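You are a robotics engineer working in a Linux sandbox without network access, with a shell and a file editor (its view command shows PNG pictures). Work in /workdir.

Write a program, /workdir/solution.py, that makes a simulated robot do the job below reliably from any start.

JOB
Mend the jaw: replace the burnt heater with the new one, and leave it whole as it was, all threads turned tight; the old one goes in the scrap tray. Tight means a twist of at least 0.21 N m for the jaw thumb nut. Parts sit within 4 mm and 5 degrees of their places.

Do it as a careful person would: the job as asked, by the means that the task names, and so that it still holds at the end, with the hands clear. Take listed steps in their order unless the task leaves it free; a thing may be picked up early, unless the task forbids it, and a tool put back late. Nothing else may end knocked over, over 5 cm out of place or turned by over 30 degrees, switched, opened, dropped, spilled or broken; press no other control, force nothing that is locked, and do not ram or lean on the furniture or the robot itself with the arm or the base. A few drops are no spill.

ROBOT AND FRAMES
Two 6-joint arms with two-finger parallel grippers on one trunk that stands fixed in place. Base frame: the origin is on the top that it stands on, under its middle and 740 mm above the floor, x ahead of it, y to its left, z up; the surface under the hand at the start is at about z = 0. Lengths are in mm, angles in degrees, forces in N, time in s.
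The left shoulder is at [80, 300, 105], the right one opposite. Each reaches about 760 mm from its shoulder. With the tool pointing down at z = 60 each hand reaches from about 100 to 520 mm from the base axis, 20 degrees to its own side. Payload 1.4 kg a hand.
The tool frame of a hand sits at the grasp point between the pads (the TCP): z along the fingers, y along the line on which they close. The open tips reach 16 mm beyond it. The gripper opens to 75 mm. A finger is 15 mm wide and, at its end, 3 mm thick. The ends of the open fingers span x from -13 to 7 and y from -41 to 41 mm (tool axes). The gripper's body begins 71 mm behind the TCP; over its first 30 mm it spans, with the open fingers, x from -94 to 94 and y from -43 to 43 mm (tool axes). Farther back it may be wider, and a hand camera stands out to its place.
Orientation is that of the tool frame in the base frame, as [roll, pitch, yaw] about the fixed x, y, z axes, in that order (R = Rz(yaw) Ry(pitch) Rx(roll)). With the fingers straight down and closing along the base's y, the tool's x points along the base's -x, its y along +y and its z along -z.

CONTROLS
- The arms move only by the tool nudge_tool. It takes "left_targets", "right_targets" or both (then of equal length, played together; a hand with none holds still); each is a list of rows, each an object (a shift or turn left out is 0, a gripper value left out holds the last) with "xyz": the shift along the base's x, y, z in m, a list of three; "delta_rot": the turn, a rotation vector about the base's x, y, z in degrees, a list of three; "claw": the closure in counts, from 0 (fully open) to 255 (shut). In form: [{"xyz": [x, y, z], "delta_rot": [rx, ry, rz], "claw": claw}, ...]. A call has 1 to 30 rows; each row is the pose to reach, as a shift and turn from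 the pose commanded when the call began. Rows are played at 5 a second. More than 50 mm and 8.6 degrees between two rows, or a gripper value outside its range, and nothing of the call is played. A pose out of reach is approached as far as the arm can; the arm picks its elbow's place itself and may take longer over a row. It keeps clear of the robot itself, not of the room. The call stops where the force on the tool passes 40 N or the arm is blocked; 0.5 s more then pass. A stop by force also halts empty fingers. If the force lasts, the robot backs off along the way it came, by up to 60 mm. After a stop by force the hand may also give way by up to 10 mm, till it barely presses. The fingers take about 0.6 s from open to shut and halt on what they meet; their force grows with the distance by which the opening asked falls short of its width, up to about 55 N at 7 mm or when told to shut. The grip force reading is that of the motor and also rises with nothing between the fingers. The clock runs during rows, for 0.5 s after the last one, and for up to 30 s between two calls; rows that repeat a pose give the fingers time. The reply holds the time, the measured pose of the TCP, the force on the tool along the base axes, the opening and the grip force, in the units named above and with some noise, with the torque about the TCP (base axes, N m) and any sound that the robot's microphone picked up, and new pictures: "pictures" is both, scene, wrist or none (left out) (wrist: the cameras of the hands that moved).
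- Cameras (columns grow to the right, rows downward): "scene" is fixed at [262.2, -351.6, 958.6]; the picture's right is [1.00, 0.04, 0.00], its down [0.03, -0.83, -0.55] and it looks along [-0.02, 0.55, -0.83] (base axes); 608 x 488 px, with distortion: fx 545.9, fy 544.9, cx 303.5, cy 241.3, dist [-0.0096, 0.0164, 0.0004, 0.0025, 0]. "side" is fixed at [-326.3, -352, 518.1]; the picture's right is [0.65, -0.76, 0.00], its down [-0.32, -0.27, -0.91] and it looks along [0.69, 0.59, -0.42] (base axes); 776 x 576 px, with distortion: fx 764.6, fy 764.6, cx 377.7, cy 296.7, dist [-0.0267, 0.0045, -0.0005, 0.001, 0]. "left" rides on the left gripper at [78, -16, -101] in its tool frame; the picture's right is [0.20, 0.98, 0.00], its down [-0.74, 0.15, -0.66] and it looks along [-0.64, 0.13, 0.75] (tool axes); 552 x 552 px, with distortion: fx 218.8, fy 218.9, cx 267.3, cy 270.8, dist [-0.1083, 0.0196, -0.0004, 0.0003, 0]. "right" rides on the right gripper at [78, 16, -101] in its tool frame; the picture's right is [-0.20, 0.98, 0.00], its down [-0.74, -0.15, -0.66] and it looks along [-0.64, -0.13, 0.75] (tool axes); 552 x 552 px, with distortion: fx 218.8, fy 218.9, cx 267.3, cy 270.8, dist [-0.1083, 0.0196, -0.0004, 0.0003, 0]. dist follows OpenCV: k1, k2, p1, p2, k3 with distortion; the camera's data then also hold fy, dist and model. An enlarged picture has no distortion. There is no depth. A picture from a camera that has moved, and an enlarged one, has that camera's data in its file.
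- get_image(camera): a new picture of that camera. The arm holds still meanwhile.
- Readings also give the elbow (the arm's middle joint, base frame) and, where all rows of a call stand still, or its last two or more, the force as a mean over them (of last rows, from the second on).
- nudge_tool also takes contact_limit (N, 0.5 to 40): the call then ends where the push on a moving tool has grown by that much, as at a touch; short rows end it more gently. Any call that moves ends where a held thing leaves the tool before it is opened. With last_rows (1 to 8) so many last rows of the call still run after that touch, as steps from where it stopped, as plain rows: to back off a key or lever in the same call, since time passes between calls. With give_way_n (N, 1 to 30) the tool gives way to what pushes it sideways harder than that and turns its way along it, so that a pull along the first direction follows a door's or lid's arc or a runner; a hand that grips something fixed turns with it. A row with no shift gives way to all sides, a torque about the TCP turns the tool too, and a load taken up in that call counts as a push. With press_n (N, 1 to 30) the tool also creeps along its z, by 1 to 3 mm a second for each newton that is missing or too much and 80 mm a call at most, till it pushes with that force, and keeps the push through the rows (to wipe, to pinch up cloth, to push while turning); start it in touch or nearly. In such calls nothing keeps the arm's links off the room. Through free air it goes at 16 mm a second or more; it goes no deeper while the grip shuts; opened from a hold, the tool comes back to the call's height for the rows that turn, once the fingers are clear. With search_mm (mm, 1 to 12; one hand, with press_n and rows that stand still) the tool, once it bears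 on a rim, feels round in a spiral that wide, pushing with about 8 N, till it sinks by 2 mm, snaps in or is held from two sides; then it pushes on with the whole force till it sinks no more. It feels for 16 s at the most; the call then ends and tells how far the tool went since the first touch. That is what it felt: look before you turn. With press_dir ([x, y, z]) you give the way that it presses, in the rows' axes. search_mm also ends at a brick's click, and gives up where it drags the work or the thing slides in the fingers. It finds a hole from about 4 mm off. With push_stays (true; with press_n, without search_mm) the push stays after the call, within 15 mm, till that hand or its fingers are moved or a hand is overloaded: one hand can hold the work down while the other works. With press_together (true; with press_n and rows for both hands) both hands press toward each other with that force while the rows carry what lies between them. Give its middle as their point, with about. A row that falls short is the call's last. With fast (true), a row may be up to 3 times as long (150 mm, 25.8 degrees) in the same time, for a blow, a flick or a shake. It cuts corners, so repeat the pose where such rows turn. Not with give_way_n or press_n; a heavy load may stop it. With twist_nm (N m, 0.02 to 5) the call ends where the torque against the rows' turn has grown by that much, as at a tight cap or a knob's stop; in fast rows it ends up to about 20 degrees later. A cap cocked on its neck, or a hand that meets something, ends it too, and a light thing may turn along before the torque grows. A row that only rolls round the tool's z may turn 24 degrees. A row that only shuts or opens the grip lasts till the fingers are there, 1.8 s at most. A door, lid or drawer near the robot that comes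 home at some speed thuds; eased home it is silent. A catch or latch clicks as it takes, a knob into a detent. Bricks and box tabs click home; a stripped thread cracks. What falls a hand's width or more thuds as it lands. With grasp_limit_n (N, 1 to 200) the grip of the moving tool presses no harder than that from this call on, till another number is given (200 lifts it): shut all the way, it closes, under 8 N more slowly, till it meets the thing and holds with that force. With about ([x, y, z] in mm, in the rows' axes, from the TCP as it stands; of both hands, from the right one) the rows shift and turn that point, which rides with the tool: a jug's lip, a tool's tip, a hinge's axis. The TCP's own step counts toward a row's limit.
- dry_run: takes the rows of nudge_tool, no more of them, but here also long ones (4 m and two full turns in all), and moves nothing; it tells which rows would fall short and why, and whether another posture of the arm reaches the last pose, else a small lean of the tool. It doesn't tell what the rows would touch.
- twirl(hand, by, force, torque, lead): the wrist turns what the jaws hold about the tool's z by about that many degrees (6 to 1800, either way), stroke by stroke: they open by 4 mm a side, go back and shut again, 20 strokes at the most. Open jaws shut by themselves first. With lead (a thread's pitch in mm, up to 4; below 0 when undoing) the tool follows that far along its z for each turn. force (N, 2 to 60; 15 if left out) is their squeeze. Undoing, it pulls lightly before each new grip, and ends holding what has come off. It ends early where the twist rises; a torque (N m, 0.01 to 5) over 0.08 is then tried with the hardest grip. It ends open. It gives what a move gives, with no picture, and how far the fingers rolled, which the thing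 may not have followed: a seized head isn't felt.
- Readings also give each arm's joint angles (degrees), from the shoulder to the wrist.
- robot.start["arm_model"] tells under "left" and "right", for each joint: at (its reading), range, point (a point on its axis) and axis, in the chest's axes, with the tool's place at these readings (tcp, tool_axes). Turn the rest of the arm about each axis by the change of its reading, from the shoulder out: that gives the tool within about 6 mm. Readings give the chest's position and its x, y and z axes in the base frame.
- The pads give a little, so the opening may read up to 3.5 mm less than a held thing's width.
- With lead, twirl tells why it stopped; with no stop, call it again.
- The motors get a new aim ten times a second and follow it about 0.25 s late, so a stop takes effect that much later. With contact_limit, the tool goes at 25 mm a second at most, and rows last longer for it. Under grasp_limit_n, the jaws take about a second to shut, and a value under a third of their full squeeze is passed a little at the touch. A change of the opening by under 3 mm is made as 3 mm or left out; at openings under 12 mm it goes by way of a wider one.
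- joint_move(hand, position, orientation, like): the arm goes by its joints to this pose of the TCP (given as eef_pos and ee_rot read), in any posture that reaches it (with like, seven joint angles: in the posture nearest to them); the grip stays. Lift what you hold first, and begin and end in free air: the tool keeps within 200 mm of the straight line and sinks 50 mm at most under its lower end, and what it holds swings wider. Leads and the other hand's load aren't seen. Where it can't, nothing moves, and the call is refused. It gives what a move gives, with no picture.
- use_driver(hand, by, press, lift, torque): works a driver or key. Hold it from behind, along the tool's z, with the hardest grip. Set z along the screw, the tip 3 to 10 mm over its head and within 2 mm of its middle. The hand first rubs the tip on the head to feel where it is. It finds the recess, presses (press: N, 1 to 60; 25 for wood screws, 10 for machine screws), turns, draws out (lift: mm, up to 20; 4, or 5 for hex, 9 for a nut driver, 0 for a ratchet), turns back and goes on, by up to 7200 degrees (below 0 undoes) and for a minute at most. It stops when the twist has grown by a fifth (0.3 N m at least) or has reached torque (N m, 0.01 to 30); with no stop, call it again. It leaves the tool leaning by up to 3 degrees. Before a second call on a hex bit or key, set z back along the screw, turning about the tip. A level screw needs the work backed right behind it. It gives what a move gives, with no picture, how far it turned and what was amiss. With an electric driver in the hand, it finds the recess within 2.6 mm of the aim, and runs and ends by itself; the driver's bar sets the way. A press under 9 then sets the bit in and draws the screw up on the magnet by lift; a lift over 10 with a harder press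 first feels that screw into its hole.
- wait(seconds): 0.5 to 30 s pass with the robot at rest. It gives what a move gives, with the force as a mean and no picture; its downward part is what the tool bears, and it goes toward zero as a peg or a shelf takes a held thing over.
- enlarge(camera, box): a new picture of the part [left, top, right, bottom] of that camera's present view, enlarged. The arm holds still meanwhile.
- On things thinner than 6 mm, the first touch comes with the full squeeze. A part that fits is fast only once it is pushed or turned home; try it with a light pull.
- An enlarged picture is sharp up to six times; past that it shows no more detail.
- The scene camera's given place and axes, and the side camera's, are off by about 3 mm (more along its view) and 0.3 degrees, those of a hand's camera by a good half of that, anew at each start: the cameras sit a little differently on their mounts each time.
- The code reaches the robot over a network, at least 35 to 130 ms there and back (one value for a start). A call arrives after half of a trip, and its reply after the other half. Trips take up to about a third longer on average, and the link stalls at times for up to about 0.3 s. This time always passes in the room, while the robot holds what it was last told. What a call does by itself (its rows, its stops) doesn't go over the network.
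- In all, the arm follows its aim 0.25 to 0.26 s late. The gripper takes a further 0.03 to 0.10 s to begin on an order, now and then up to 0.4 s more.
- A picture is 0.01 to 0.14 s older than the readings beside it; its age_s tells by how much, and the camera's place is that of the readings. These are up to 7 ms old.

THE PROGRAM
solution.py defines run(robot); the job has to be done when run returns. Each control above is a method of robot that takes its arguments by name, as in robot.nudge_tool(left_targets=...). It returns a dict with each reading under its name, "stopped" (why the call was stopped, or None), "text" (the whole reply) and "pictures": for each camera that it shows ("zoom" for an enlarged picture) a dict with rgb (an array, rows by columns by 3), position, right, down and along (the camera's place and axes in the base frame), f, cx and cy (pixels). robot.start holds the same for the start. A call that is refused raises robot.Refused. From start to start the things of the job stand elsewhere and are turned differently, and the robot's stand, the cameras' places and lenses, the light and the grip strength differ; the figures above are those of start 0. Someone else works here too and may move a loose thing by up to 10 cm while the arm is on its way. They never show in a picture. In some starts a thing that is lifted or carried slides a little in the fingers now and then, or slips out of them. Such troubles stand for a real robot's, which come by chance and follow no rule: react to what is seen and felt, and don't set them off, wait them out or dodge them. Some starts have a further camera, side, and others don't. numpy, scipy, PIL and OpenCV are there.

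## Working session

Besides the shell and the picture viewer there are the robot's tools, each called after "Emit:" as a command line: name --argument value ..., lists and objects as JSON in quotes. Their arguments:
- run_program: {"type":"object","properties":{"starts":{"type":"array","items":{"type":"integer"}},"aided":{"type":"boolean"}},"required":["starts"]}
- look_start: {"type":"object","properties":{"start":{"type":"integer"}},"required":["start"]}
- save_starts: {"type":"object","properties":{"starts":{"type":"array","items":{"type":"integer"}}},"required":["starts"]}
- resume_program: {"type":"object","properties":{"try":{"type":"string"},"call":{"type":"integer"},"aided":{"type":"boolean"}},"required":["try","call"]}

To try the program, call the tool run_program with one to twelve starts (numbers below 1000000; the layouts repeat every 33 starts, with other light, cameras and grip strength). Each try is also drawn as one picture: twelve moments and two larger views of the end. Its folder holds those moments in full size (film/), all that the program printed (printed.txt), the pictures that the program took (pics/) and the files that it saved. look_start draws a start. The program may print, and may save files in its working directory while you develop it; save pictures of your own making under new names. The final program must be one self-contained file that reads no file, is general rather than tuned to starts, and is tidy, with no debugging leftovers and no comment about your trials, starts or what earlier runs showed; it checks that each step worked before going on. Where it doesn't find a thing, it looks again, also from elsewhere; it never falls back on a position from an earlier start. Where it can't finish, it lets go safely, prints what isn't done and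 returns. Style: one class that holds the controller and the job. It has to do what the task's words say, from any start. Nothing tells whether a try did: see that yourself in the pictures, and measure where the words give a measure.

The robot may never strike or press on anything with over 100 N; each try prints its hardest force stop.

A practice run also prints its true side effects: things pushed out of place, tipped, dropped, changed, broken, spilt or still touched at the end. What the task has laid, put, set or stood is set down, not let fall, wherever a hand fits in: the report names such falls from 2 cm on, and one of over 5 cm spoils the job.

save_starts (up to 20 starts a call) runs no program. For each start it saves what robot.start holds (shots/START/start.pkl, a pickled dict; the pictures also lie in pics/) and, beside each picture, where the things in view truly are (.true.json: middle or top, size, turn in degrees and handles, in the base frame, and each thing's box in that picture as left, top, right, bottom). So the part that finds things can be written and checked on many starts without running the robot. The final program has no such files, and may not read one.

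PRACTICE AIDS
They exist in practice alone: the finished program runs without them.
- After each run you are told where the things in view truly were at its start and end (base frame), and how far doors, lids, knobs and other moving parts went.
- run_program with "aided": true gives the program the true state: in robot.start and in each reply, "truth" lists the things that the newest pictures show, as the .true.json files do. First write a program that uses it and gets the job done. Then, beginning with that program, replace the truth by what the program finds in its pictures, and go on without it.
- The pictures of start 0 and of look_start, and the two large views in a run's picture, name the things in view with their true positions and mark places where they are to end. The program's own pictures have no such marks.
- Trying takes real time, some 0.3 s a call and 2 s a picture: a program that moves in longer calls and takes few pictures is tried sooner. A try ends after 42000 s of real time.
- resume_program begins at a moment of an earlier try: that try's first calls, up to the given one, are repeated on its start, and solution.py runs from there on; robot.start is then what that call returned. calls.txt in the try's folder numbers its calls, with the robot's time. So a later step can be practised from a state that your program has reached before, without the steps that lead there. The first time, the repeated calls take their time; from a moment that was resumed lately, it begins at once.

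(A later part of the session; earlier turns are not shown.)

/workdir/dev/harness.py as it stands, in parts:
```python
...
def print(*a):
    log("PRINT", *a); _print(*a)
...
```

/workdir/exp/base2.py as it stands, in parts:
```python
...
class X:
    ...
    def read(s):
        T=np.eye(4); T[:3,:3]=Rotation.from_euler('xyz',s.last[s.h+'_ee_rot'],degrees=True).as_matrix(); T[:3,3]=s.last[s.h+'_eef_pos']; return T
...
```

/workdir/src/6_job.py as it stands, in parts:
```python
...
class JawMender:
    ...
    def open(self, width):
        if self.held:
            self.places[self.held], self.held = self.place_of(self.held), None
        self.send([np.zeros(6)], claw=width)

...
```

```bash
cd /workdir && sed -n 280,456p src/6_job.py
```

```text
        return True

    def sightings(self, name, kind, camera, middle, reach):
        """Poses of a thing, in whichever way it lies, that a camera shows round middle, each with how sure it is."""
        others, centre = self.in_the_way(name), middle_of(kind.shape)
        twins = [apply(T, centre) for other, T in self.places.items() if other != name and KINDS[other] is kind]
        vain = [apply(T, centre) for T in self.leads.get(name, [])[1:]]
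        doubt = self.doubt_at(self.tool()) if camera == self.hand else 0
        highest = STUD_TOP + 3 if name in GRIPS else 0
        for score, place in scan(self.shoot(camera), kind, self.things(name, 'leaflet'), middle, reach, highest):
            picture = score > 0.25 and self.zoom(camera, placed(kind.shape, kind.ways[0]), place, 30)
            for guess in ([place, levelled(place)] if place[2, 3] else [place]) if picture else []:
                tilt = 0.4 + doubt / 8 + min(guess[2, 3], 6)
                spread = 22, 22, 1 + doubt / 2 + guess[2, 3] / 8, tilt, tilt, 12
                fit = fit_lying(picture, kind.shape, guess, kind.ways, 22, spread, others)
                at = apply(fit.pose, centre)
                likely = at[0] > 0 and all(math.dist(twin, at) > 22 for twin in twins)
                if likely and fit.support > kind.faint + 0.07 and convincing(picture, kind, fit, others, 0.4):
                    doubts = (sum(math.dist(lead, at) < 20 for lead in vain) / 10 + slant(guess[:3, 2]) / 300
                              + (1 - in_sight(picture, kind.shape, fit.pose, others)) / 4)
                    yield fit.support - kind.faint + score / 3 - doubts, fit.pose

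    def find(self, name, kind, middle, reach, lookouts, sure=0.43):
        """Looks for a thing from one look-out after another, ever less choosy; tells whether it was seen."""
        fixed, found = [camera for camera in self.lenses if camera not in HANDS], [(-math.inf, None)]
        for lookout in lookouts:
            if lookout is not None:
                self.travel(self.leant(lookout))
                if 'jaw' in self.places:
                    self.take_fix(12, parts=())
            for sighting in itertools.chain(*(self.sightings(name, kind, camera, middle, reach)
                                              for camera in (fixed if lookout is None else [self.hand, *fixed]))):
                found.append(sighting)
                if sighting[0] > max(sure, 0.43):
                    break
            if max(found, key=itemgetter(0))[0] > sure:
                break
            sure -= 0.04
        if found[1:]:
            self.places[name] = max(found, key=itemgetter(0))[1]
        return bool(found[1:])

    def lookouts(self, spots):
        """Poses for the hand's camera over these places, given in the jaw's axes, each with a turn of the hand."""
        points = [(apply(self.places['jaw'], (x, y, 150)), yaw) for x, y, yaw in spots]
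        return [self.off_robot(hand_pose(point, bearing(point - self.arm.points[0]) + yaw)) for point, yaw in points]

    def find_big(self, name, kind):
        spots = ((0, 0), (-120, 25), (120, -25), (-220, 60), (220, -60), (0, 90), (0, -90))
        if not self.find(name, kind, (300, 0), 520, [None, *self.lookouts((x, -90, yaw) for x, yaw in spots)]):
            raise RuntimeError(f'the {name} was not found')
        self.places[name] = levelled(self.places[name])

    def find_leaflet(self):
        """Takes the leaflet to stand where the table that shows behind the jaw ends."""
        picture, jaw, ys = self.shoot(self.hand), self.places['jaw'], np.arange(80, 220, 4)
        pixels = project(picture, apply(jaw, lattice(range(-120, 121, 15), ys, 0))).reshape(-1, len(ys), 2)
        ends = (ys * (sample(colours_of(picture)['table'], pixels) > 0.5)).max(axis=1, initial=ys[0])
        self.places['leaflet'] = jaw @ pose((0, np.quantile(ends, 0.25), 0))

    def seek(self, name):
        """Finds a loose part again round the place where it was lost; each try begins at another look-out."""
        self.leads.setdefault(name, []).append(self.places[name])
        last = self.leads[name][0]
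        if self.tries % 3 and self.is_seated(name) and self.measure(name, 8):
            return
        x, y, _ = apply(inv(self.places['jaw']), last[:3, 3])
        spots = [(0, -20, 0), (0, -20, 70), (0, -20, -70), (-110, -60, 30), (110, -60, -30)]
        lookouts = self.lookouts((x + dx, np.clip(y + dy, -150, -20), yaw)
                                 for dx, dy, yaw in np.roll(spots, -(self.tries // 3), axis=0))
        if not self.find(name, KINDS[name], last[:3, 3], 320, lookouts):
            raise RuntimeError(f'the {name} is lost')
        if name == 'bar' and self.places[name][:3, 0] @ last[:3, 0] < 0:  # it looks the same from both ends
            self.places[name] = self.places[name] @ pose(turn=180 * UP)

    # ---------------------------------------------------------------- picking up and putting down

    def home(self, name):
        """The pose of a part in the whole jaw."""
        return self.places['jaw'] @ pose((*STUDS[name], NUT_Z) if name in STUDS
                                         else BAR_Z * UP if name == 'bar' else GROOVE_Z * UP)

    def is_home(self, name, mm=3, degrees=3):
        if name not in self.places:
            return False
        home, place = self.home(name), self.places[name]
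        axis = 2 if name in STUDS else 0
        return norm(gap(home, place)[:3]) < mm and slant(home[:3, axis], place[:3, axis]) < degrees

    def seat_near(self, name, T, mm):
        """The seat of a part in the jaw or on the rest, if this pose is right over it; else None."""
        seats = self.home(name), self.places['rest'] @ ON_REST
        return next((seat for seat in seats if norm((seat - T)[:2, 3]) < mm), None)

    def is_seated(self, name):
        place = self.place_of(name)
        seat = self.seat_near(name, place, 3 if name in STUDS else 8)
        return name != self.held and seat is not None and -4 < (place - seat)[2, 3] < 11 and slant(place[:3, 2]) < 12

    def awkwardness(self, name, T):
        """How tight it is for the arm and the open hand at this pose and a little above it; inf if it can't be done."""
        margin = min(self.aim(T)[1], self.aim(raised(T, 30))[1]) if slant(-T[:3, 2]) < 43 else 0
        if margin < 2:
            return math.inf
        hand = placed(union(hand_shape(GRIPS[name].opening), CAMERA), T)
        room, apart = clearance(hand, self.things(name), 15), clearance(hand, ROBOT_BODY, 40)
        if room < 0 or apart < 8 or hand.edges[:, 2].min() < -3:
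            return math.inf
        whim = self.dice.uniform(0, 2 * self.tries)  # so that what has failed is tried another way
        return max(0, 15 - margin) / 2 + (15 - room) / 2 + (40 - apart) / 3 + 20 * abs(T[2, 1]) + whim

    def choose_goal(self, name, grasp, goals):
        """The cost and the pose of the goal that suits the arm best with a part in this grasp."""
        start = heading(self.arm, self.place_of(name) @ grasp)
        return cheapest(goals, lambda goal: self.awkwardness(name, goal @ grasp)
                        + abs(heading(self.arm, goal @ grasp) - start) / 60)

    def choose_grasp(self, name, goals):
        """The grasp, in the part's axes, that suits its present place and, if possible, one of the goals."""
        def cost_of(grasp):
            cost = self.awkwardness(name, self.places[name] @ grasp)
            return cost + (min(self.choose_goal(name, grasp, goals)[0], 50) if goals and cost < math.inf else 0)

        grasp = cheapest(GRIPS[name].grasps, cost_of)[1]
        if grasp is None:
            raise InterruptedError(f'the {name} lies where the hand cannot take it')
        return grasp

    def best_of(self, goals):
        """The goal to which the held part is brought."""
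        goal = self.choose_goal(self.held, inv(self.in_hand), goals)[1]
        if goal is None:
            raise InterruptedError(f'the {self.held} cannot be put down in this grasp')
        return goal

    def near_jaw(self, T, mm=90):
        return norm((T - self.places['jaw'])[:2, 3]) < mm

    def pick(self, name, goals=()):
        """Takes a part up, in a grasp that suits its goals."""
        grasp = self.choose_grasp(name, goals)
        self.open(GRIPS[name].opening)
        self.travel(self.leant(backed(self.places[name] @ grasp, 40)))
        seated = self.is_seated(name)
        for slack, height in ((15, 18), (4, 12)):
            if self.near_jaw(self.tool()):
                self.take_fix()
            elif seated and self.measure('rest', slack + 8):
                self.places[name] = self.places['rest'] @ ON_REST
            if not self.measure(name, slack):
                raise InterruptedError(f'the {name} is not where it was')
            target = self.places[name] @ grasp
            self.settle(backed(target, height), within=1.2)
        if KINDS[name].shape is HEATER and not seated:  # its height has to be felt
            self.places[name] = raised(self.places[name], self.lower(raised(target, -2), 12))
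            self.rise(2)
        elif self.lower(target, 0) > 4:
            raise InterruptedError(f'the fingers met something above the {name}')
        self.shut(name)
        self.rise(16)

    def hold_over(self, goal, height, within):
        """Brings the held part over its goal, by what the camera sees of both."""
        for _ in range(4):
            self.settle(raised(goal, height) @ inv(self.in_hand), within * 0.7)
            if self.near_jaw(self.tool()):
                self.take_fix()
            if not self.measure(self.held):
                self.measure(self.held, 12)
            if norm(gap(self.place_of(self.held), raised(goal, height))[[0, 1, 5]]) < within:
                break

    def carry_over(self, goal, height):
        """Carries the held part over its goal. The bar crosses the jaw's edge lengthwise, so it cannot tip over it."""
        jaw, tool = self.places['jaw'], self.tool()
        if self.held == 'bar' and self.near_jaw(tool, 45) != self.near_jaw(goal, 45):
            turn = wrap(bearing(jaw[:, 1]) - bearing(tool[:, 1]) + 90)
```

```bash
cd /workdir && cat dev/harness.py; echo -----; cat dev/s_all.py; echo -----; cat dev/s_drop.py; echo ----; cat dev/brief.sh; echo ---; cat dev/ed.py
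```

```text
# ================================================================ development harness (not in the final program)
import base64, pickle, time, traceback, zlib
np.set_printoptions(precision=2, suppress=True, linewidth=250)
FITS = []
_fit_shape = fit_shape
def fit_shape(picture, shape, guess, slack, spread, others=NOTHING):
    fit = _fit_shape(picture, shape, guess, slack, spread, others)
    p = {k: v for k, v in vars(picture).items() if k not in ('rgb', 'tones')}
    FITS.append(dict(jpg=cv2.imencode('.jpg', picture.rgb, [1, 93])[1], p=p, shape=(shape.edges.astype(np.float32), shape.solids), guess=guess, slack=slack, spread=spread, others=[(a.astype(np.float32), b, c) for a, b, c in others.solids], fit=tuple(fit), tag=DEV.tag))
    DEV.last = f'[fit {len(FITS)-1} sup {fit.support:.2f} len {fit.length:.0f} d {gap(guess, fit.pose)}]'
    return fit
_convincing = convincing
def convincing(picture, kind, fit, others, share):
    points = apply(fit.pose, kind.shape.edges[::4, :3])
    shows = inside(picture, project(picture, points)) & ~hidden_by(others, points, picture.pose[:3, 3])
    v = _convincing(picture, kind, fit, others, share)
    DEV.last += f' like {likeness(picture, kind.patches, fit.pose, others):.2f} shows {shows.mean():.2f}'
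    if share > 0.3: log('     cand', v, f'fit {len(FITS)-1} sup {fit.support:.2f} len {fit.length:.0f} like {likeness(picture, kind.patches, fit.pose, others):.2f} shows {shows.mean():.2f}', DEV.job.tell(fit.pose, kind))
    return v
_scan = scan
def scan(picture, kind, *a, **k):
    t = time.time()
    for score, place in _scan(picture, kind, *a, **k):
        log(f'    scan {score:.2f}', DEV.job.tell(place @ kind.ways[0], kind), f'fit# {len(FITS)} {time.time()-t:.1f}s'); yield score, place
DEV = SimpleNamespace(tag='', last='', calls=CALLS0, lines=[], pics=0, countdown=None, drop=lambda job: False, truth=None, rng=np.random.default_rng(0))
def log(*a):
    DEV.lines.append(' '.join(str(x) for x in a))
class Proxy:
    def __init__(s, robot): s._r = robot; s.start = robot.start; s.Refused = robot.Refused
    def __getattr__(s, name):
        def call(**k):
            if name == 'nudge_tool' and DEV.countdown is not None:
                key = DEV.job.hand + '_targets'; rows = k[key]
                if DEV.countdown < len(rows):
                    rows = rows[:DEV.countdown + 2]; rows[DEV.countdown]['claw'] = round(255 * (1 - (DEV.job.opening() + 12) / 75)); DEV.countdown = None
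                    s._r.nudge_tool(**{key: rows}); s._r.wait(seconds=1); DEV.calls += 2
                    k = {key: [{'claw': 255}]}
                else: DEV.countdown -= len(rows)
            r = getattr(s._r, name)(**k); DEV.calls += 1; DEV.pics += name in ('enlarge', 'get_image')
            if name == 'get_image':
                log('   picture', k['camera'], DEV.calls)
                if r.get('truth') and 'jaw' in DEV.job.places:
                    things = r['truth']['things'] if isinstance(r['truth'], dict) else r['truth']
                    try: log('    TRUTH', *[f"{t['name'][-9:]} {apply(inv(DEV.job.places['jaw']), t['centre']).round()} y{wrap(t['yaw'] - bearing(DEV.job.places['jaw'][:, 0])):.0f} t{t['tilt']};" for t in things if 'centre' in t and t['name'] != 'leaflet'])
                    except Exception: log('    TRUTH', str(things)[:600])
            return r
        return call
class Dev(JawMender):
    def J(s, T):
        U = inv(s.places['jaw']) @ T if 'jaw' in s.places else T
        return U
    def tell(s, T, kind):
        U = s.J(T); return f"J{apply(U, middle_of(kind.shape)).round()} yaw {bearing(U[:,0]):.0f} slant {slant(U[:3,2]):.0f}"
    def follow(s, waypoints, mm=30, **o):
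        if s.held and mm == 8 and norm(gap(s.tool(), waypoints[-1])[[0, 1, 5]]) > 50 and DEV.drop(s):
            w = [s.tool(), *waypoints]; n = sum(len(between(s.arm, *ends, mm, 7.5)) for ends in zip(w, w[1:]))
            DEV.countdown = int(DEV.rng.integers(0, n - 1)); log('INJECT', s.held, DEV.countdown, 'of', n)
        if mm in (8, 30) and len(waypoints) > 2: log('    way z', np.array([T[2, 3] for T in waypoints]).round().astype(int))
        return super().follow(waypoints, mm, **o)
    def where(s):
        U = s.J(s.tool()); r = s.readings; h = s.hand
        return f"#{DEV.calls} t{r['clock']} J{U[:3,3]} z{U[:2,2]*57.3} yaw {bearing(U[:,1])-90:.1f} F{r[h+'_force']} Tz {r[h+'_torque'][2]} w{s.opening()} g{r[h+'_grasp_force']}"
    def send(s, steps, claw=None, **o):
        try: return super().send(steps, claw, **o)
        finally:
            note = [l for l in s.readings['text'].split('\n') if not l.startswith(('left_', 'right_', 'chest', 'clock')) and 'joints allow' not in l]
            log('   ', len(steps), 'rows', steps[-1], '' if claw is None else f'claw {claw}', o or '', '->', s.where(), *[n[:200] for n in note])
    def sightings(s, *a):
        for x in super().sightings(*a):
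            log(f'     rank {x[0]:.2f}'); yield x
    def take_fix(s, *a, **k):
        before = s.tool(); DEV.tag = 'fix'; DEV.last = ''; ok = super().take_fix(*a, **k)
        log('  fix', ok, DEV.last, 'change', gap(before, s.tool())); return ok
    def measure(s, name, *a, **k):
        DEV.tag = name; DEV.last = ''; ok = super().measure(name, *a, **k)
        log('  measure', name, ok, DEV.last, 'J', gap(np.eye(4), s.J(s.place_of(name))), f'in hand {s.in_hand[:3,3]}' if s.held == name else ''); return ok
def traced(name):
    def method(s, *a, **k):
        t0 = time.time(); log(' >', name, *[x for x in a if isinstance(x, (str, int, float))]); DEV.last = ''; DEV.tag = name
        out = getattr(JawMender, name)(s, *a, **k)
        if name == 'calibrate_eye': log(' <', name, DEV.last, gap(np.eye(4), s.eye))
        if name == 'find' and out: log(' < found', s.tell(s.places[a[0]], a[1]))
        if name == 'find_leaflet': print('leaflet foot', s.J(s.places['leaflet'])[1, 3])
        if name == 'best_of': log(' < goal', s.tell(out, KINDS[s.held]))
        if name == 'choose_grasp': log(' < grasp', gap(np.eye(4), out), 'lean', slant(-out[:3, 2]), f'{time.time()-t0:.1f}s')
        if name == 'lower': log(' < short', round(out, 2))
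        return out
    method.__name__ = name; setattr(Dev, name, method)
for _n in TRACED: hasattr(JawMender, _n) and traced(_n)
_print = print
def print(*a):
    log("PRINT", *a); _print(*a)
def run(robot):
    job = Dev(Proxy(robot)) if STATE is None else Dev.__new__(Dev)
    if STATE is not None:
        vars(job).update(pickle.loads(zlib.decompress(base64.b64decode(STATE)))); job.robot = Proxy(robot); job.mishaps = InterruptedError, robot.Refused; job.readings = job.robot.wait(seconds=0.5); job.reading = reading_of(job.readings, job.hand)
    DEV.job = job
    def checkpoint(k):
        state = {a: b for a, b in vars(job).items() if a not in ('robot', 'readings', 'mishaps') and not callable(b)}
        state['lenses'] = {c: SimpleNamespace(**{a: b for a, b in vars(l).items() if a not in ('rgb', 'tones')}) for c, l in job.lenses.items()}
        pickle.dump((DEV.calls, state), open(f'ckpt_{k}.pkl', 'wb'))
    t0 = time.time()
    try:
        script(job, checkpoint)
    except BaseException:
        log(traceback.format_exc()); print(traceback.format_exc()[-400:])
    finally:
        open('trace.txt', 'w').write('\n'.join(DEV.lines)); pickle.dump(FITS, open('fits.pkl', 'wb'))
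        print('calls', DEV.calls, 'pics', DEV.pics, 'clock', job.readings['clock'], 'real', round(time.time() - t0))
-----
def script(job, checkpoint):
    k = [0]
    def wrap(name):
        inner = getattr(job, name)
        def call(*a):
            if DEV.depth: return inner(*a)
            n = k[0]; k[0] += 1
            if FIRST <= n <= LAST:
                log('==', n, name, *[getattr(x, '__name__', x) for x in a]); DEV.depth = 1
                try: out = inner(*a)
                finally: DEV.depth = 0
                checkpoint(n + 1); return out
        setattr(job, name, call)
    DEV.depth = 0
    for name in ('survey', 'persist', 'withdraw'): wrap(name)
    job.mend()
    print('all done')
-----
def script(job, checkpoint):
    DEV.rng = np.random.default_rng(zlib.crc32(str(job.robot.start['left_force']).encode()) + 1)
    k = [0]; fresh = [True]
    def drop(job):
        now, fresh[0] = fresh[0], False
        return now
    DEV.drop = drop
    def wrap(name):
        inner = getattr(job, name)
        def call(*a):
            n = k[0]; k[0] += 1
            if FIRST <= n <= LAST:
                log('==', n, name, *[getattr(x, '__name__', x) for x in a]); fresh[0] = True
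                try: inner(*a)
                except RuntimeError as e:
                    print('FAILED step', n, e); DEV.countdown = None
                    if n in (0, 3): raise
                    job.open(42); job.rise(30)
                checkpoint(n + 1)
        setattr(job, name, call)
    for name in ('survey', 'persist', 'withdraw'): wrap(name)
    job.mend()
    print('all done')
----
#!/bin/bash
# brief.sh RUN STEP [maxlines] [full]
f=$(ls -d /workdir/runs/$1*|head -1)/trace.txt
awk -v s="$2" '/^== /{on=($2==s)} on' $f | { if [ -z "$4" ]; then awk '/INJECT/{go=1} go' | grep -v "rows \[\|^ > travel\|^ > hold_over\|^ > lower\|  fix True\|^ > choose\|^ > best"; else cat; fi; } | cut -c1-${W:-210} | head -${3:-60}
---
def sub(path, old, new, count=1):
    p='/workdir/src/'+path; s=open(p).read()
    assert s.count(old)>=1, ('missing', old[:70])
    assert count!=1 or s.count(old)==1, ('ambiguous', old[:70])
    open(p,'w').write(s.replace(old,new))
def cut(path, start, end, new):
    p='/workdir/src/'+path; s=open(p).read(); a=s.index(start); b=s.index(end,a+1) if end else len(s)
    open(p,'w').write(s[:a]+new+s[b:])
```

```bash
cd /workdir && ./mk drop && df -h /workdir | tail -1 && du -sh runs
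```

```text
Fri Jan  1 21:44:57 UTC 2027
/dev/vda        252G   15G   67G  19% /
14G	runs
```

Emit:
run_program --starts '[3,6,7,27,36,39,12,21]' --aided true

```text
start 3: the program ran to its end; ended at 3614 s after 2562 calls; force stops 0; side effects: none; picture: runs/031_start3/film.png
truly, at the start (base frame, mm): new heater middle [520.0, -323.0, 26.0], turned 45.0 degrees; clamp bar middle [357.0, -138.0, 65.0], turned -45.0 degrees; jaw thumb nut middle [311.0, -120.0, 79.0], turned -45.0 degrees; jaw thumb nut middle [403.0, -156.0, 79.0], turned -45.0 degrees; burnt heater middle [375.0, -156.0, 50.0], turned 56.0 degrees; scrap tray top [159.0, 46.0, 4.0], turned -43.0 degrees; leaflet middle [564.0, -47.0, 133.0], turned -44.0 degrees; scrap tray middle [159.0, 46.0, 18.0], turned -43.0 degrees
truly, at the end (base frame, mm): new heater middle [375.0, -156.0, 50.0], turned -135.0 degrees; clamp bar middle [357.0, -138.0, 65.0], turned -45.0 degrees; jaw thumb nut middle [311.0, -120.0, 79.0], turned -140.0 degrees; jaw thumb nut middle [417.0, -231.0, 16.0], turned 75.0 degrees; burnt heater middle [330.0, 24.0, 8.0], turned 51.0 degrees; scrap tray top [158.0, 46.0, 4.0], turned -43.0 degrees; leaflet middle [564.0, -47.0, 133.0], turned -44.0 degrees; scrap tray middle [158.0, 46.0, 18.0], turned -43.0 degrees
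leaflet foot 107.99999999999994
the first nut slipped from the fingers
the first nut is not where it was
the first nut is not where it was
FAILED step 1 the first nut is lost
the second nut slipped from the fingers
the bar slipped from the fingers
the burnt heater slipped from the fingers
the burnt heater lies where the hand cannot take it
the burnt heater lies where the hand cannot take it
the burnt heater lies where the hand cannot take it
the burnt heater lies where the hand cannot take it
the burnt heater lies where the hand cannot take it
the burnt heater lies where the hand cannot take it
the burnt heater lies where the hand cannot take it
the burnt heater lies where the hand cannot take it
the burnt heater lies where the hand cannot take it
FAILED step 4 too many mishaps with the burnt heater
the new heater slipped from the fingers
the bar slipped from the fingers
the first nut is not where it was
FAILED step 7 the first nut is lost
the second nut slipped from the fingers
the second nut is not where it was put
second nut: twist 0.04 N m
second nut: twist 0.47 N m
FAILED step 9 the first nut is not in its place
The jaw is mended.
all done
calls 2562 pics 1443 clock 3613.8 real 6469

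start 6: the simulator could not run this start; take another

start 7: the simulator could not run this start; take another

start 27: the program ran to its end; ended at 2189 s after 1513 calls; force stops 2, the hardest at 48 N; side effects: none; picture: runs/031_start27/film.png
truly, at the start (base frame, mm): new heater middle [520.0, -323.0, 26.0], turned 45.0 degrees; clamp bar middle [357.0, -138.0, 65.0], turned -45.0 degrees; jaw thumb nut middle [311.0, -120.0, 79.0], turned -45.0 degrees; jaw thumb nut middle [403.0, -156.0, 79.0], turned -45.0 degrees; burnt heater middle [375.0, -156.0, 50.0], turned 56.0 degrees; scrap tray top [159.0, 46.0, 4.0], turned -43.0 degrees; leaflet middle [538.0, -13.0, 133.0], turned -30.0 degrees; scrap tray middle [159.0, 46.0, 18.0], turned -43.0 degrees
truly, at the end (base frame, mm): new heater middle [375.0, -156.0, 50.0], turned 45.0 degrees; clamp bar middle [358.0, -138.0, 65.0], turned -45.0 degrees; jaw thumb nut middle [311.0, -120.0, 79.0], turned 49.0 degrees; jaw thumb nut middle [403.0, -156.0, 79.0], turned 76.0 degrees; burnt heater middle [163.0, 50.0, 12.0], turned 45.0 degrees; scrap tray top [159.0, 46.0, 4.0], turned -43.0 degrees; leaflet middle [538.0, -13.0, 133.0], turned -30.0 degrees; scrap tray middle [159.0, 46.0, 18.0], turned -43.0 degrees
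leaflet foot 88.0
the arm was stopped on its way
the first nut slipped from the fingers
the second nut slipped from the fingers
the bar slipped from the fingers
the burnt heater slipped from the fingers
the new heater slipped from the fingers
the bar slipped from the fingers
the fingers met something above the bar
the fingers met something above the bar
the fingers met something above the bar
the first nut slipped from the fingers
first nut: twist 0.06 N m
first nut: twist 0.01 N m
first nut: twist 0.47 N m
the second nut slipped from the fingers
the second nut is not where it was put
second nut: twist 0.05 N m
second nut: twist 0.46 N m
The jaw is mended.
all done
calls 1513 pics 582 clock 2189.0 real 3781

start 36: the program ran to its end; ended at 1755 s after 1204 calls; force stops 0; side effects: none; picture: runs/031_start36/film.png
truly, at the start (base frame, mm): new heater middle [520.0, -323.0, 26.0], turned 45.0 degrees; clamp bar middle [357.0, -138.0, 65.0], turned -45.0 degrees; jaw thumb nut middle [311.0, -120.0, 79.0], turned -45.0 degrees; jaw thumb nut middle [403.0, -156.0, 79.0], turned -45.0 degrees; burnt heater middle [375.0, -156.0, 50.0], turned 56.0 degrees; scrap tray top [159.0, 46.0, 4.0], turned -43.0 degrees; leaflet middle [564.0, -47.0, 133.0], turned -44.0 degrees; scrap tray middle [159.0, 46.0, 18.0], turned -43.0 degrees
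truly, at the end (base frame, mm): new heater middle [375.0, -156.0, 50.0], turned 45.0 degrees; clamp bar middle [357.0, -138.0, 65.0], turned -45.0 degrees; jaw thumb nut middle [311.0, -120.0, 79.0], turned -111.0 degrees; jaw thumb nut middle [403.0, -156.0, 79.0], turned 4.0 degrees; burnt heater middle [157.0, 50.0, 12.0], turned -131.0 degrees; scrap tray top [159.0, 46.0, 4.0], turned -43.0 degrees; leaflet middle [564.0, -47.0, 133.0], turned -44.0 degrees; scrap tray middle [159.0, 46.0, 18.0], turned -43.0 degrees
leaflet foot 107.99999999999997
the first nut slipped from the fingers
the second nut slipped from the fingers
the bar slipped from the fingers
the burnt heater slipped from the fingers
the new heater slipped from the fingers
the bar slipped from the fingers
the first nut slipped from the fingers
first nut: twist 0.05 N m
first nut: twist 0.06 N m
first nut: twist 0.53 N m
the second nut is not where it was
the second nut slipped from the fingers
the second nut slipped from the fingers
the second nut is not where it was put
second nut: twist 0.06 N m
second nut: twist 0.49 N m
The jaw is mended.
all done
calls 1204 pics 358 clock 1753.2 real 3126

start 39: the program ran to its end; ended at 2742 s after 1584 calls; force stops 1, the hardest at 60 N; side effects: none; picture: runs/031_start39/film.png
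truly, at the start (base frame, mm): new heater middle [101.0, -25.0, 26.0], turned -45.0 degrees; clamp bar middle [286.0, 138.0, 65.0], turned -135.0 degrees; jaw thumb nut middle [304.0, 184.0, 79.0], turned -135.0 degrees; jaw thumb nut middle [269.0, 92.0, 79.0], turned -135.0 degrees; burnt heater middle [268.0, 120.0, 50.0], turned -34.0 degrees; scrap tray top [470.0, 336.0, 4.0], turned -133.0 degrees; scrap tray middle [470.0, 336.0, 18.0], turned -133.0 degrees; leaflet middle [461.0, -65.0, 133.0], turned -135.0 degrees
truly, at the end (base frame, mm): new heater middle [242.0, 93.0, 50.0], turned -45.0 degrees; clamp bar middle [286.0, 138.0, 65.0], turned -135.0 degrees; jaw thumb nut middle [304.0, 184.0, 79.0], turned -99.0 degrees; jaw thumb nut middle [188.0, 379.0, 15.0], turned 105.0 degrees; burnt heater middle [467.0, 326.0, 12.0], turned 140.0 degrees; scrap tray top [470.0, 336.0, 4.0], turned -133.0 degrees; leaflet middle [461.0, -65.0, 133.0], turned -135.0 degrees; scrap tray middle [470.0, 336.0, 18.0], turned -133.0 degrees
leaflet foot 168.0
the first nut slipped from the fingers
the second nut slipped from the fingers
the bar slipped from the fingers
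the burnt heater slipped from the fingers
the bar slipped from the fingers
the first nut slipped from the fingers
the first nut is not where it was
the fingers met something above the first nut
the first nut is not where it was put
the first nut slipped from the fingers
the first nut slipped from the fingers
the hand met something
the fingers met something above the first nut
the fingers met something above the first nut
the first nut lies where the hand cannot take it
FAILED step 7 too many mishaps with the first nut
the second nut slipped from the fingers
the hand met something
the second nut is not where it was put
second nut: twist 0.05 N m
second nut: twist 0.03 N m
second nut: twist 0.42 N m
FAILED step 9 the first nut is not in its place
The jaw is mended.
all done
calls 1584 pics 667 clock 2742.4 real 5009

start 12: the simulator could not run this start; take another

start 21: the program ran to its end; ended at 1432 s after 1067 calls; force stops 0; side effects: none; picture: runs/031_start21/film.png
truly, at the start (base frame, mm): new heater middle [520.0, -323.0, 26.0], turned 45.0 degrees; clamp bar middle [357.0, -138.0, 65.0], turned -45.0 degrees; jaw thumb nut middle [311.0, -120.0, 79.0], turned -45.0 degrees; jaw thumb nut middle [403.0, -156.0, 79.0], turned -45.0 degrees; burnt heater middle [375.0, -156.0, 50.0], turned 56.0 degrees; scrap tray top [159.0, 46.0, 4.0], turned -43.0 degrees; leaflet middle [570.0, -44.0, 133.0], turned -55.0 degrees; scrap tray middle [159.0, 46.0, 18.0], turned -43.0 degrees
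truly, at the end (base frame, mm): new heater middle [404.0, -185.0, 50.0], turned 45.0 degrees; clamp bar middle [357.0, -138.0, 65.0], turned -45.0 degrees; jaw thumb nut middle [311.0, -120.0, 79.0], turned -23.0 degrees; jaw thumb nut middle [403.0, -156.0, 79.0], turned -32.0 degrees; burnt heater middle [150.0, 58.0, 12.0], turned -138.0 degrees; scrap tray top [149.0, 58.0, 4.0], turned -47.0 degrees; leaflet middle [570.0, -44.0, 133.0], turned -55.0 degrees; scrap tray middle [149.0, 58.0, 18.0], turned -47.0 degrees
leaflet foot 116.00000000000003
the first nut slipped from the fingers
the second nut slipped from the fingers
the second nut is not where it was put
the bar slipped from the fingers
the burnt heater slipped from the fingers
the bar slipped from the fingers
the first nut slipped from the fingers
first nut: twist 0.04 N m
first nut: twist 0.06 N m
first nut: twist 0.47 N m
the second nut slipped from the fingers
second nut: twist 0.03 N m
second nut: twist 0.42 N m
The jaw is mended.
all done
calls 1067 pics 312 clock 1431.8 real 1589
```

```bash
cd /workdir && ls runs | tail -9 && ls runs/031_start21 | head -30; W=230 dev/brief.sh 031_start21 5 140 full
```

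```text
030_start0
031_start12
031_start21
031_start27
031_start3
031_start36
031_start39
031_start6
031_start7
calls.txt
ckpt_1.pkl
ckpt_10.pkl
ckpt_2.pkl
ckpt_3.pkl
ckpt_4.pkl
ckpt_5.pkl
ckpt_6.pkl
ckpt_7.pkl
ckpt_8.pkl
ckpt_9.pkl
film
film.png
fits.pkl
pics
printed.txt
solution.py
trace.txt
== 5 persist lay_in new heater
 > fetch new heater
 > pick new heater
 > choose_grasp new heater
 < grasp [ -2.56   0.     8.86   0.   170.     0.  ] lean 10.000000000000012 0.5s
    1 rows [0. 0. 0. 0. 0. 0.] claw 28  -> #552 t708.1 J[-313.77   -6.52   54.52] z[ 0.31 -0.12] yaw -181.9 F[0.4, 0.2, -0.4] Tz 0.0 w27.5 g0.0
 > travel
    way z [ 74  74  74  74  74  74  74  74  76  99  99 100 100 100  90  90  90  81  81  74  74  74  74  74]
    30 rows [ 235.72 -240.28   35.55   -0.64   -9.39 -117.01]   -> #553 t715.0 J[ 36.75 -12.47  91.57] z[ 6.67 -0.45] yaw 60.8 F[-1.1, -0.9, -0.6] Tz 0.03 w27.5 g0.1
    16 rows [ 127.48 -127.12  -19.57    2.51   -8.45  -60.41]   -> #554 t718.9 J[218.42 -16.74  73.31] z[10.21 -0.12] yaw -0.0 F[-3.1, -0.6, -0.4] Tz 0.03 w27.5 g0.0
  measure rest True [fit 467 sup 0.72 len 404 d [ 2.07 -1.46  1.19 -0.13 -0.13 -0.25]] like 0.92 shows 0.85 J [230.59 -17.77   1.19   0.    -0.18  -0.26] 
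  measure new heater True [fit 468 sup 0.69 len 261 d [-0.12  0.24 -0.05 -0.07 -0.07  0.1 ]] like 1.00 shows 1.00 J [222.26 -16.15  26.12   0.    -0.28  -0.16] 
    2 rows [  1.05  -0.45 -20.38   0.    -0.02  -0.14]   -> #559 t723.0 J[217.6  -17.27  54.07] z[10.  -0.3] yaw -0.1 F[1.5, -0.1, 0.1] Tz 0.03 w27.5 g0.1
    1 rows [ 2.25 -0.65 -1.18  0.04 -0.38 -0.1 ]   -> #560 t724.0 J[219.46 -16.43  52.1 ] z[10.1  -0.22] yaw -0.1 F[-2.3, 0.1, -0.4] Tz -0.01 w27.5 g0.0
  measure rest True [fit 469 sup 0.69 len 419 d [ 0.17 -0.07  0.05 -0.21 -0.18  0.06]] like 0.92 shows 0.77 J [230.76 -17.7    1.24  -0.01  -0.46  -0.2 ] 
  measure new heater True [fit 470 sup 0.66 len 292 d [-0.24  0.1   0.04  0.05  0.05  0.06]] like 0.91 shows 1.00 J [222.32 -16.27  26.21  -0.01  -0.39  -0.14] 
    1 rows [ 0.16  0.03 -5.11 -0.04 -0.3   0.02]   -> #565 t727.9 J[220.32 -16.26  44.58] z[10.42  0.02] yaw -0.3 F[2.4, 0.1, -0.2] Tz -0.04 w27.5 g0.0
    1 rows [-0.44  0.44  2.5  -0.    0.12  0.17]   -> #566 t728.7 J[220.17 -15.4   45.7 ] z[10.52  0.12] yaw -0.3 F[-0.4, 0.1, -0.8] Tz 0.0 w27.5 g0.0
    1 rows [-0.94 -0.26  1.4   0.01  0.26  0.16]   -> #567 t729.5 J[220.45 -15.99  48.3 ] z[10.52  0.21] yaw -0.3 F[2.7, -0.2, -0.6] Tz 0.01 w27.5 g0.0
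 > lower 0
    7 rows [ -0.82   0.34 -13.19  -0.06   0.34   0.15]  {'contact_limit': 6} -> #568 t731.6 J[218.66 -16.93  38.51] z[10.21 -0.05] yaw -0.2 F[0.7, 0.8, 0.5] Tz -0.03 w27.5 g0.1
    2 rows [ 1.18 -0.26 -3.5  -0.09 -0.09  0.09]  {'contact_limit': 6} -> #569 t732.6 J[219.52 -16.35  35.21] z[10.1  -0.15] yaw -0.3 F[-2.5, 0.3, -0.5] Tz -0.01 w27.5 g0.1
 < short 0.16
    1 rows [0. 0. 0. 0. 0. 0.] claw 0 {'grasp_limit_n': 50} -> #570 t733.7 J[220.02 -15.    34.32] z[10.12 -0.01] yaw -0.0 F[-2.5, -0.4, 0.3] Tz -0.02 w11.7 g53.0
    3 rows [ 0.11 -0.01 15.99 -0.   -0.    0.  ]   -> #571 t734.9 J[220.95 -15.07  48.22] z[10.02 -0.  ] yaw -0.0 F[-1.5, 0.0, -0.6] Tz -0.04 w11.7 g53.2
 > best_of
 < goal J[28. -0. 49.] yaw -0 slant 0
 > insert 12
 > travel
INJECT new heater 30 of 42
    way z [55 55 56 56 56 55 52 73 73 73 73 73 73 73 73 73 78 78 81 81 81]
    30 rows [-102.29  114.81   26.15   -0.57    0.25   -0.02]   -> #572 t742.0 J[63.77 -5.92 73.11] z[ 9.42 -0.26] yaw 0.5 F[1.5, 0.2, -1.0] Tz 0.04 w11.7 g52.8
    12 rows [-38.93  46.15   8.42  -0.4   -0.47  -0.5 ]   -> #575 t745.8 J[ 51.54 -21.75  73.96] z[ 9.67 -4.91] yaw -2.2 F[-3.3, -3.0, 1.3] Tz -0.54 w11.6 g52.5
    way z [74 74 74 90 90 90 81]
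    14 rows [-19.13  48.92   7.08   3.03  -3.28   2.14]   -> #576 t749.3 J[ 8.09  9.69 83.01] z[11.04  2.7 ] yaw 1.7 F[0.9, -1.1, 4.2] Tz -0.08 w11.4 g53.1
    1 rows [-10.96  -2.72  -1.08  -0.82   2.71  -1.72]   -> #577 t750.2 J[ 7.52  9.76 82.62] z[11.25  2.56] yaw 0.4 F[-0.6, -1.9, 1.7] Tz 0.04 w11.4 g53.1
    1 rows [-10.66  -3.12  -0.69  -0.7    2.92  -0.34]   -> #578 t751.1 J[ 6.18  6.71 82.57] z[10.72  1.75] yaw -0.1 F[0.5, -0.7, 2.2] Tz 0.03 w11.4 g53.4
    1 rows [-7.56 -1.93 -0.79 -0.55  1.99  0.09]   -> #579 t751.9 J[-2.63 -1.46 80.71] z[ 8.12 -0.11] yaw -0.0 F[1.7, 0.6, 1.5] Tz 0.09 w11.4 g52.9
 > hold_over 24 3
    1 rows [ 4.45 -2.45  0.52 -1.09 -1.23  0.11]   -> #580 t752.8 J[-1.57 -0.93 80.32] z[ 8.59 -0.53] yaw -0.0 F[-0.4, -1.0, -0.1] Tz 0.05 w11.4 g52.7
    1 rows [ 3.35 -2.05  0.91 -0.45 -1.2   0.06]   -> #581 t753.6 J[-0.36 -0.73 80.78] z[ 8.9  -0.36] yaw -0.1 F[0.8, 1.0, -1.5] Tz 0.04 w11.4 g53.4
    1 rows [ 2.35 -1.35  0.51 -0.35 -0.85  0.14]   -> #582 t754.4 J[ 1.04 -0.99 80.59] z[ 9.6  -0.21] yaw -0.1 F[0.7, -0.8, -0.9] Tz 0.1 w11.4 g53.0
  fix True [fit 471 sup 0.79 len 676 d [ 0.24 -0.57 -0.65 -0.08 -0.13  0.07]] change [ 0.15  0.24  0.78  0.01  0.06 -0.07]
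  measure new heater False [fit 472 sup 0.17 len 196 d [-0.25 -0.67  0.07  0.1   0.1   0.31]] like 0.56 shows 0.71 J [ 3.34 -0.75 73.24 -0.23  0.18 -0.18] in hand [-0.83 -0.    8.39]
  measure new heater False [fit 473 sup 0.23 len 200 d [-6.89  5.84  0.05  0.03  0.03  0.21]] like 0.44 shows 0.75 J [ 3.34 -0.75 73.34 -0.23  0.18 -0.18] in hand [-0.83 -0.    8.39]
 > hold_over 12 1.2
    2 rows [  1.27  -0.29 -12.06   0.04  -0.3    0.18]   -> #589 t760.0 J[ 4.02  0.1  72.49] z[10.45 -0.03] yaw -0.2 F[0.5, 0.8, 3.9] Tz 0.06 w11.4 g52.9
    1 rows [-1.33  1.21 -2.96  0.53  0.51  0.14]   -> #590 t760.9 J[ 2.81  0.32 68.56] z[10.26  0.08] yaw -0.1 F[-0.4, 1.8, 4.7] Tz 0.05 w11.4 g53.1
    1 rows [-0.63  0.21  0.94  0.31  0.46  0.12]   -> #591 t761.7 J[ 3.57 -0.4  68.41] z[10.07 -0.06] yaw 0.1 F[-2.3, 0.1, 1.1] Tz 0.02 w11.4 g53.2
  fix True [fit 474 sup 0.77 len 643 d [-0.35  0.47 -0.5   0.27  0.32 -0.11]] change [-0.01 -0.18  0.44 -0.21 -0.29  0.11]
  measure new heater False [fit 475 sup 0.26 len 210 d [ 0.2   1.85 -0.13 -0.16 -0.17 -0.65]] like 0.67 shows 0.67 J [ 6.04 -0.53 60.75 -0.03 -0.69  0.24] in hand [-0.83 -0.    8.39]
  measure new heater False [fit 476 sup 0.23 len 210 d [-5.74  5.91 -0.12 -0.03 -0.04 -0.07]] like 0.67 shows 0.73 J [ 6.03 -0.53 60.77 -0.03 -0.7   0.24] in hand [-0.83 -0.    8.39]
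    1 rows [-0.62  1.41  0.64  0.51  0.47 -0.27]   -> #598 t767.0 J[ 3.35 -0.49 69.79] z[ 9.92 -0.17] yaw 0.1 F[-1.2, -0.5, 0.4] Tz 0.01 w11.4 g52.9
    1 rows [-0.42  1.11 -0.36  0.26 -0.01 -0.14]   -> #599 t767.8 J[ 2.71 -0.42 68.68] z[ 9.82 -0.05] yaw 0.2 F[1.6, 0.4, 3.2] Tz 0.06 w11.4 g53.5
    1 rows [-0.02  0.61  0.74  0.12 -0.   -0.25]   -> #600 t768.7 J[ 2.49 -0.35 68.78] z[ 9.82 -0.08] yaw 0.0 F[1.7, 0.5, 2.4] Tz 0.03 w11.4 g53.8
  fix True [fit 477 sup 0.78 len 646 d [-0.65  0.45  0.02  0.1   0.04  0.05]] change [ 0.6  -0.36 -0.09 -0.05 -0.01 -0.05]
  measure new heater False [fit 478 sup 0.27 len 206 d [ 1.43  0.23 -0.09 -0.13 -0.13 -0.5 ]] like 0.78 shows 0.67 J [ 5.44 -0.19 60.57 -0.11 -0.13  0.  ] in hand [-0.83 -0.    8.39]
  measure new heater False [fit 479 sup 0.22 len 186 d [-0.81  0.74 -0.02 -0.02 -0.02 -0.12]] like 0.67 shows 0.71 J [ 5.37 -0.12 60.57 -0.11 -0.13  0.  ] in hand [-0.83 -0.    8.39]
 > lower 4
    8 rows [ -0.55   0.65 -15.22   0.17   0.    -0.01]  {'contact_limit': 6} -> #607 t775.6 J[ 1.87  0.55 59.89] z[9.68 0.18] yaw -0.0 F[-1.0, -0.6, 0.0] Tz 0.0 w11.6 g52.6 stopped in row 8 (right hand): the force on the tool chan
 < short 2.46
    7 rows [-6.29  6.15  0.73 -0.06 -0.01 -0.  ]  {'contact_limit': 8} -> #608 t777.6 J[-2.23  0.94 60.08] z[10.53  0.23] yaw -0.2 F[3.1, -1.9, 1.9] Tz -0.01 w11.6 g53.3
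 > let_go
    1 rows [0. 0. 0. 0. 0. 0.] claw 28  -> #609 t778.7 J[-5.72  0.16 59.67] z[9.83 0.03] yaw 0.1 F[1.2, 0.2, -0.6] Tz 0.0 w27.5 g0.0
    5 rows [ 0.07  0.03 29.95 -0.01  0.01 -0.  ]   -> #610 t780.3 J[-6.04  0.66 87.21] z[ 9.82 -0.06] yaw 0.1 F[0.1, -0.3, -0.7] Tz 0.02 w27.5 g0.1
  fix True [fit 480 sup 0.78 len 651 d [ 0.85  0.88  0.58  0.08 -0.29  0.17]] change [-0.32 -0.75 -0.55 -0.04  0.26 -0.15]
  measure new heater True [fit 481 sup 0.52 len 275 d [ 1.09 -0.97  0.01  0.01  0.01 -0.45]] like 0.82 shows 0.99 J [ 1.46  0.07 49.31 -0.    0.02 -0.45] 
```

```bash
cd /workdir && ls -la runs/031_start6 runs/031_start7 runs/031_start12 2>&1 | head -40; free -m; nproc
```

```text
runs/031_start12:
total 340
drwxr-xr-x  4 agent agent   4096 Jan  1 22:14 .
drwxr-xr-x 53 agent agent   4096 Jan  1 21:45 ..
drwxr-xr-x  2 agent agent 118784 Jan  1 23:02 .link
-rw-r--r--  1 agent agent  11228 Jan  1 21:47 ckpt_1.pkl
-rw-r--r--  1 agent agent  11556 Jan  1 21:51 ckpt_2.pkl
-rw-r--r--  1 agent agent  11726 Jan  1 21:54 ckpt_3.pkl
-rw-r--r--  1 agent agent  11727 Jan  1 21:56 ckpt_4.pkl
-rw-r--r--  1 agent agent  11894 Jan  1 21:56 ckpt_5.pkl
-rw-r--r--  1 agent agent  11894 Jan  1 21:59 ckpt_6.pkl
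-rw-r--r--  1 agent agent  11895 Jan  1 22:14 ckpt_7.pkl
drwxr-xr-x  2 agent agent  36864 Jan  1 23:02 pics
-rw-r--r--  1 agent agent    868 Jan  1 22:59 printed.txt
-rw-r--r--  1 agent agent  83355 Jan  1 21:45 solution.py

runs/031_start6:
total 184
drwxr-xr-x  4 agent agent  4096 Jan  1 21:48 .
drwxr-xr-x 53 agent agent  4096 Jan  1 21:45 ..
drwxr-xr-x  2 agent agent 36864 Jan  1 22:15 .link
-rw-r--r--  1 agent agent 11228 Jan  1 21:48 ckpt_1.pkl
drwxr-xr-x  2 agent agent 32768 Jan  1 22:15 pics
-rw-r--r--  1 agent agent   267 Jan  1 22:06 printed.txt
-rw-r--r--  1 agent agent 83355 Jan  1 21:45 solution.py

runs/031_start7:
total 301748
drwxr-xr-x  4 agent agent      4096 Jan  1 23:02 .
drwxr-xr-x 53 agent agent      4096 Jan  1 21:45 ..
drwxr-xr-x  2 agent agent    131072 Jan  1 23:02 .link
-rw-r--r--  1 agent agent     11228 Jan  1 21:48 ckpt_1.pkl
-rw-r--r--  1 agent agent     12839 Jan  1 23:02 ckpt_10.pkl
-rw-r--r--  1 agent agent     11557 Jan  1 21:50 ckpt_2.pkl
-rw-r--r--  1 agent agent     11727 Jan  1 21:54 ckpt_3.pkl
-rw-r--r--  1 agent agent     11727 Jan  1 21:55 ckpt_4.pkl
-rw-r--r--  1 agent agent     11727 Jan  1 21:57 ckpt_5.pkl
-rw-r--r--  1 agent agent     13175 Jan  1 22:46 ckpt_6.pkl
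-rw-r--r--  1 agent agent     13176 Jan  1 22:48 ckpt_7.pkl
-rw-r--r--  1 agent agent     12847 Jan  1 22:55 ckpt_8.pkl
               total        used        free      shared  buff/cache   available
Mem:            3984         327        3703          13         155        3657
Swap:              0           0           0
2
```

```bash
cd /workdir && for s in 6 12 7; do echo "--- $s"; cat runs/031_start$s/printed.txt | cut -c1-200; done; ls -la runs/031_start7 | tail -8
```

```text
--- 6
leaflet foot 167.99999999999997
the first nut slipped from the fingers
the first nut lies where the hand cannot take it
the first nut lies where the hand cannot take it
the first nut lies where the hand cannot take it
the first nut lies where the hand cannot take it
--- 12
leaflet foot 140.0
the first nut slipped from the fingers
the second nut slipped from the fingers
the bar slipped from the fingers
the burnt heater slipped from the fingers
the new heater slipped from the fingers
the arm was stopped on its way
the bar slipped from the fingers
the bar did not go down
the bar did not go down
the bar did not go down
the bar did not go down
the bar did not go down
the bar did not go down
the bar did not go down
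the bar did not go down
the bar did not go down
FAILED step 6 too many mishaps with the bar
the first nut slipped from the fingers
the first nut is not where it was put
the first nut does not run down its thread
the first nut does not run down its thread
the first nut slipped from the fingers
the first nut does not run down its thread
the first nut does not run down its thread
the first nut does not run down its thread
--- 7
leaflet foot 95.99999999999997
the first nut slipped from the fingers
the second nut slipped from the fingers
the bar slipped from the fingers
the burnt heater slipped from the fingers
the new heater slipped from the fingers
the new heater is not where it was
the new heater is not where it was
the fingers missed the new heater
the new heater is not where it was
the new heater is not where it was
the new heater is not where it was
the fingers missed the new heater
the fingers missed the new heater
the new heater is not where it was
FAILED step 5 too many mishaps with the new heater
the bar slipped from the fingers
the first nut slipped from the fingers
the first nut is not where it was put
first nut: twist 0.04 N m
first nut: twist 0.53 N m
the second nut slipped from the fingers
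the second nut is not where it was put
second nut: twist 0.04 N m
second nut: twist 0.52 N m
The jaw is mended.
all done
-rw-r--r--  1 agent agent     13176 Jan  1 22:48 ckpt_7.pkl
-rw-r--r--  1 agent agent     12847 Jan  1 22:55 ckpt_8.pkl
-rw-r--r--  1 agent agent     12678 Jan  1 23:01 ckpt_9.pkl
-rw-r--r--  1 agent agent 308322843 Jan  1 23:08 fits.pkl
drwxr-xr-x  2 agent agent     69632 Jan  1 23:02 pics
-rw-r--r--  1 agent agent       911 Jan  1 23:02 printed.txt
-rw-r--r--  1 agent agent     83355 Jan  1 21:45 solution.py
-rw-r--r--  1 agent agent    207574 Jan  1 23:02 trace.txt
```

```bash
cd /workdir && python3 - <<'E'
import glob,re,collections
st=collections.defaultdict(list); fin=[]
for d in sorted(glob.glob('runs/02[5-8]_start*')+glob.glob('runs/031_start*')):
    try: L=open(d+'/trace.txt').read().split('\n')
    except: continue
    step=None
    for i,l in enumerate(L):
        if l.startswith('== '): step=l.split()[1]
        m=re.match(r'  measure (.*?) (True|False) \[fit \d+ sup ([\d.]+)',l)
        if m and 'in hand' in l:
            st[m[1]].append((m[2]=='True',float(m[3]),d[5:],step))
        if m and m[1]=='new heater' and 'in hand' not in l and step=='5' and i+1<len(L) and L[i+1].startswith('== 6'):
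            fin.append((d[5:],float(m[3])))
import numpy as np
for k,v in st.items():
    ok=[x for x in v if x[0]]
    print(k,len(v),'ok',len(ok),np.quantile([x[1] for x in ok],[0,.05,.25,.5,1]))
    print('   fails',collections.Counter((x[2],x[3]) for x in v if not x[0]))
print(fin)
E
```

```text
first nut 241 ok 238 [0.43 0.52 0.58 0.6  0.79]
   fails Counter({('027_start36', '7'): 2, ('028_start33', '1'): 1})
second nut 240 ok 240 [0.44   0.4895 0.56   0.58   0.8   ]
   fails Counter()
bar 227 ok 217 [0.53 0.65 0.75 0.77 0.89]
   fails Counter({('028_start6', '3'): 8, ('027_start39', '3'): 2})
burnt heater 48 ok 36 [0.33   0.3775 0.45   0.605  0.78  ]
   fails Counter({('026_start28', '4'): 8, ('028_start27', '4'): 2, ('031_start7', '4'): 2})
new heater 197 ok 176 [0.33   0.3675 0.47   0.52   0.71  ]
   fails Counter({('031_start21', '5'): 6, ('031_start39', '5'): 6, ('028_start3', '5'): 2, ('028_start36', '5'): 2, ('031_start3', '5'): 2, ('031_start36', '5'): 2, ('026_start30', '5'): 1})
[('026_start24', 0.74), ('026_start25', 0.65), ('026_start26', 0.7), ('026_start28', 0.67), ('026_start32', 0.65), ('026_start33', 0.7), ('026_start34', 0.57), ('027_start27', 0.69), ('027_start28', 0.7), ('027_start29', 0.63), ('027_start30', 0.75), ('027_start31', 0.66), ('027_start32', 0.71), ('027_start33', 0.69), ('027_start35', 0.67), ('027_start36', 0.66), ('027_start37', 0.78), ('027_start38', 0.64), ('027_start39', 0.72), ('028_start0', 0.75), ('028_start27', 0.72), ('028_start3', 0.65), ('028_start33', 0.7), ('028_start36', 0.7), ('028_start39', 0.71), ('028_start7', 0.61), ('031_start21', 0.52), ('031_start27', 0.71), ('031_start3', 0.63), ('031_start36', 0.66), ('031_start39', 0.49)]
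```

```bash
cd /workdir && ls runs/031_start12/pics | wc -l; ls runs/031_start12/pics | grep png | awk 'NR%25==0' | head -60 | tr '\n' ' '; echo; ls runs/031_start6/pics | grep png | tail -5; cat dev/fits.py | head -40
```

```text
1096
039_zoom.png 071_zoom.png 1063_zoom.png 1149_zoom.png 1230_zoom.png 1311_zoom.png 1417_zoom.png 1518_zoom.png 1622_zoom.png 1720_zoom.png 1822_zoom.png 191_zoom.png 2016_zoom.png 233_zoom.png 292_zoom.png 401_zoom.png 529_right.png 593_zoom.png 670_zoom.png 764_zoom.png 887_zoom.png 
692_zoom.png
694_zoom.png
696_zoom.png
698_zoom.png
700_zoom.png
"""fits.py RUN idx,idx,... [cols w]: overlays of logged fits"""
from lib import *
def load_fits(run): return pickle.load(open(glob.glob(f'/workdir/runs/{run}*/fits.pkl')[0],'rb'))
def unpack(f):
    rgb=cv2.imdecode(f['jpg'],1); p=SimpleNamespace(rgb=rgb,tones=tones_of(rgb),**f['p'])
    return p,Shape(f['shape'][0].astype(float),f['shape'][1]),Shape(NOTHING.edges,[(a.astype(float),b,c) for a,b,c in f['others']])
if __name__=='__main__':
    F=load_fits(sys.argv[1]); ims=[];labs=[]
    for i in map(int,sys.argv[2].split(',')):
        f=F[i]; p,s,o=unpack(f); im=overlay(p,s,f['fit'][0],o,sc=2); px=outline(p,s,f['fit'][0],o)[1]; lo,hi=(np.maximum(px.min(0)-60,0).astype(int)*2,(px.max(0)+60).astype(int)*2) if len(px) else ((0,0),(9999,9999)); im=im[lo[1]:hi[1],lo[0]:hi[0]]; ims.append(im); labs.append(f"{i} {f['tag']} {f['fit'][1]:.2f}")
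    mont(ims,int(sys.argv[3]) if len(sys.argv)>3 else 3,int(sys.argv[4]) if len(sys.argv)>4 else 450,'/workdir/view/m1.png',labs)
```

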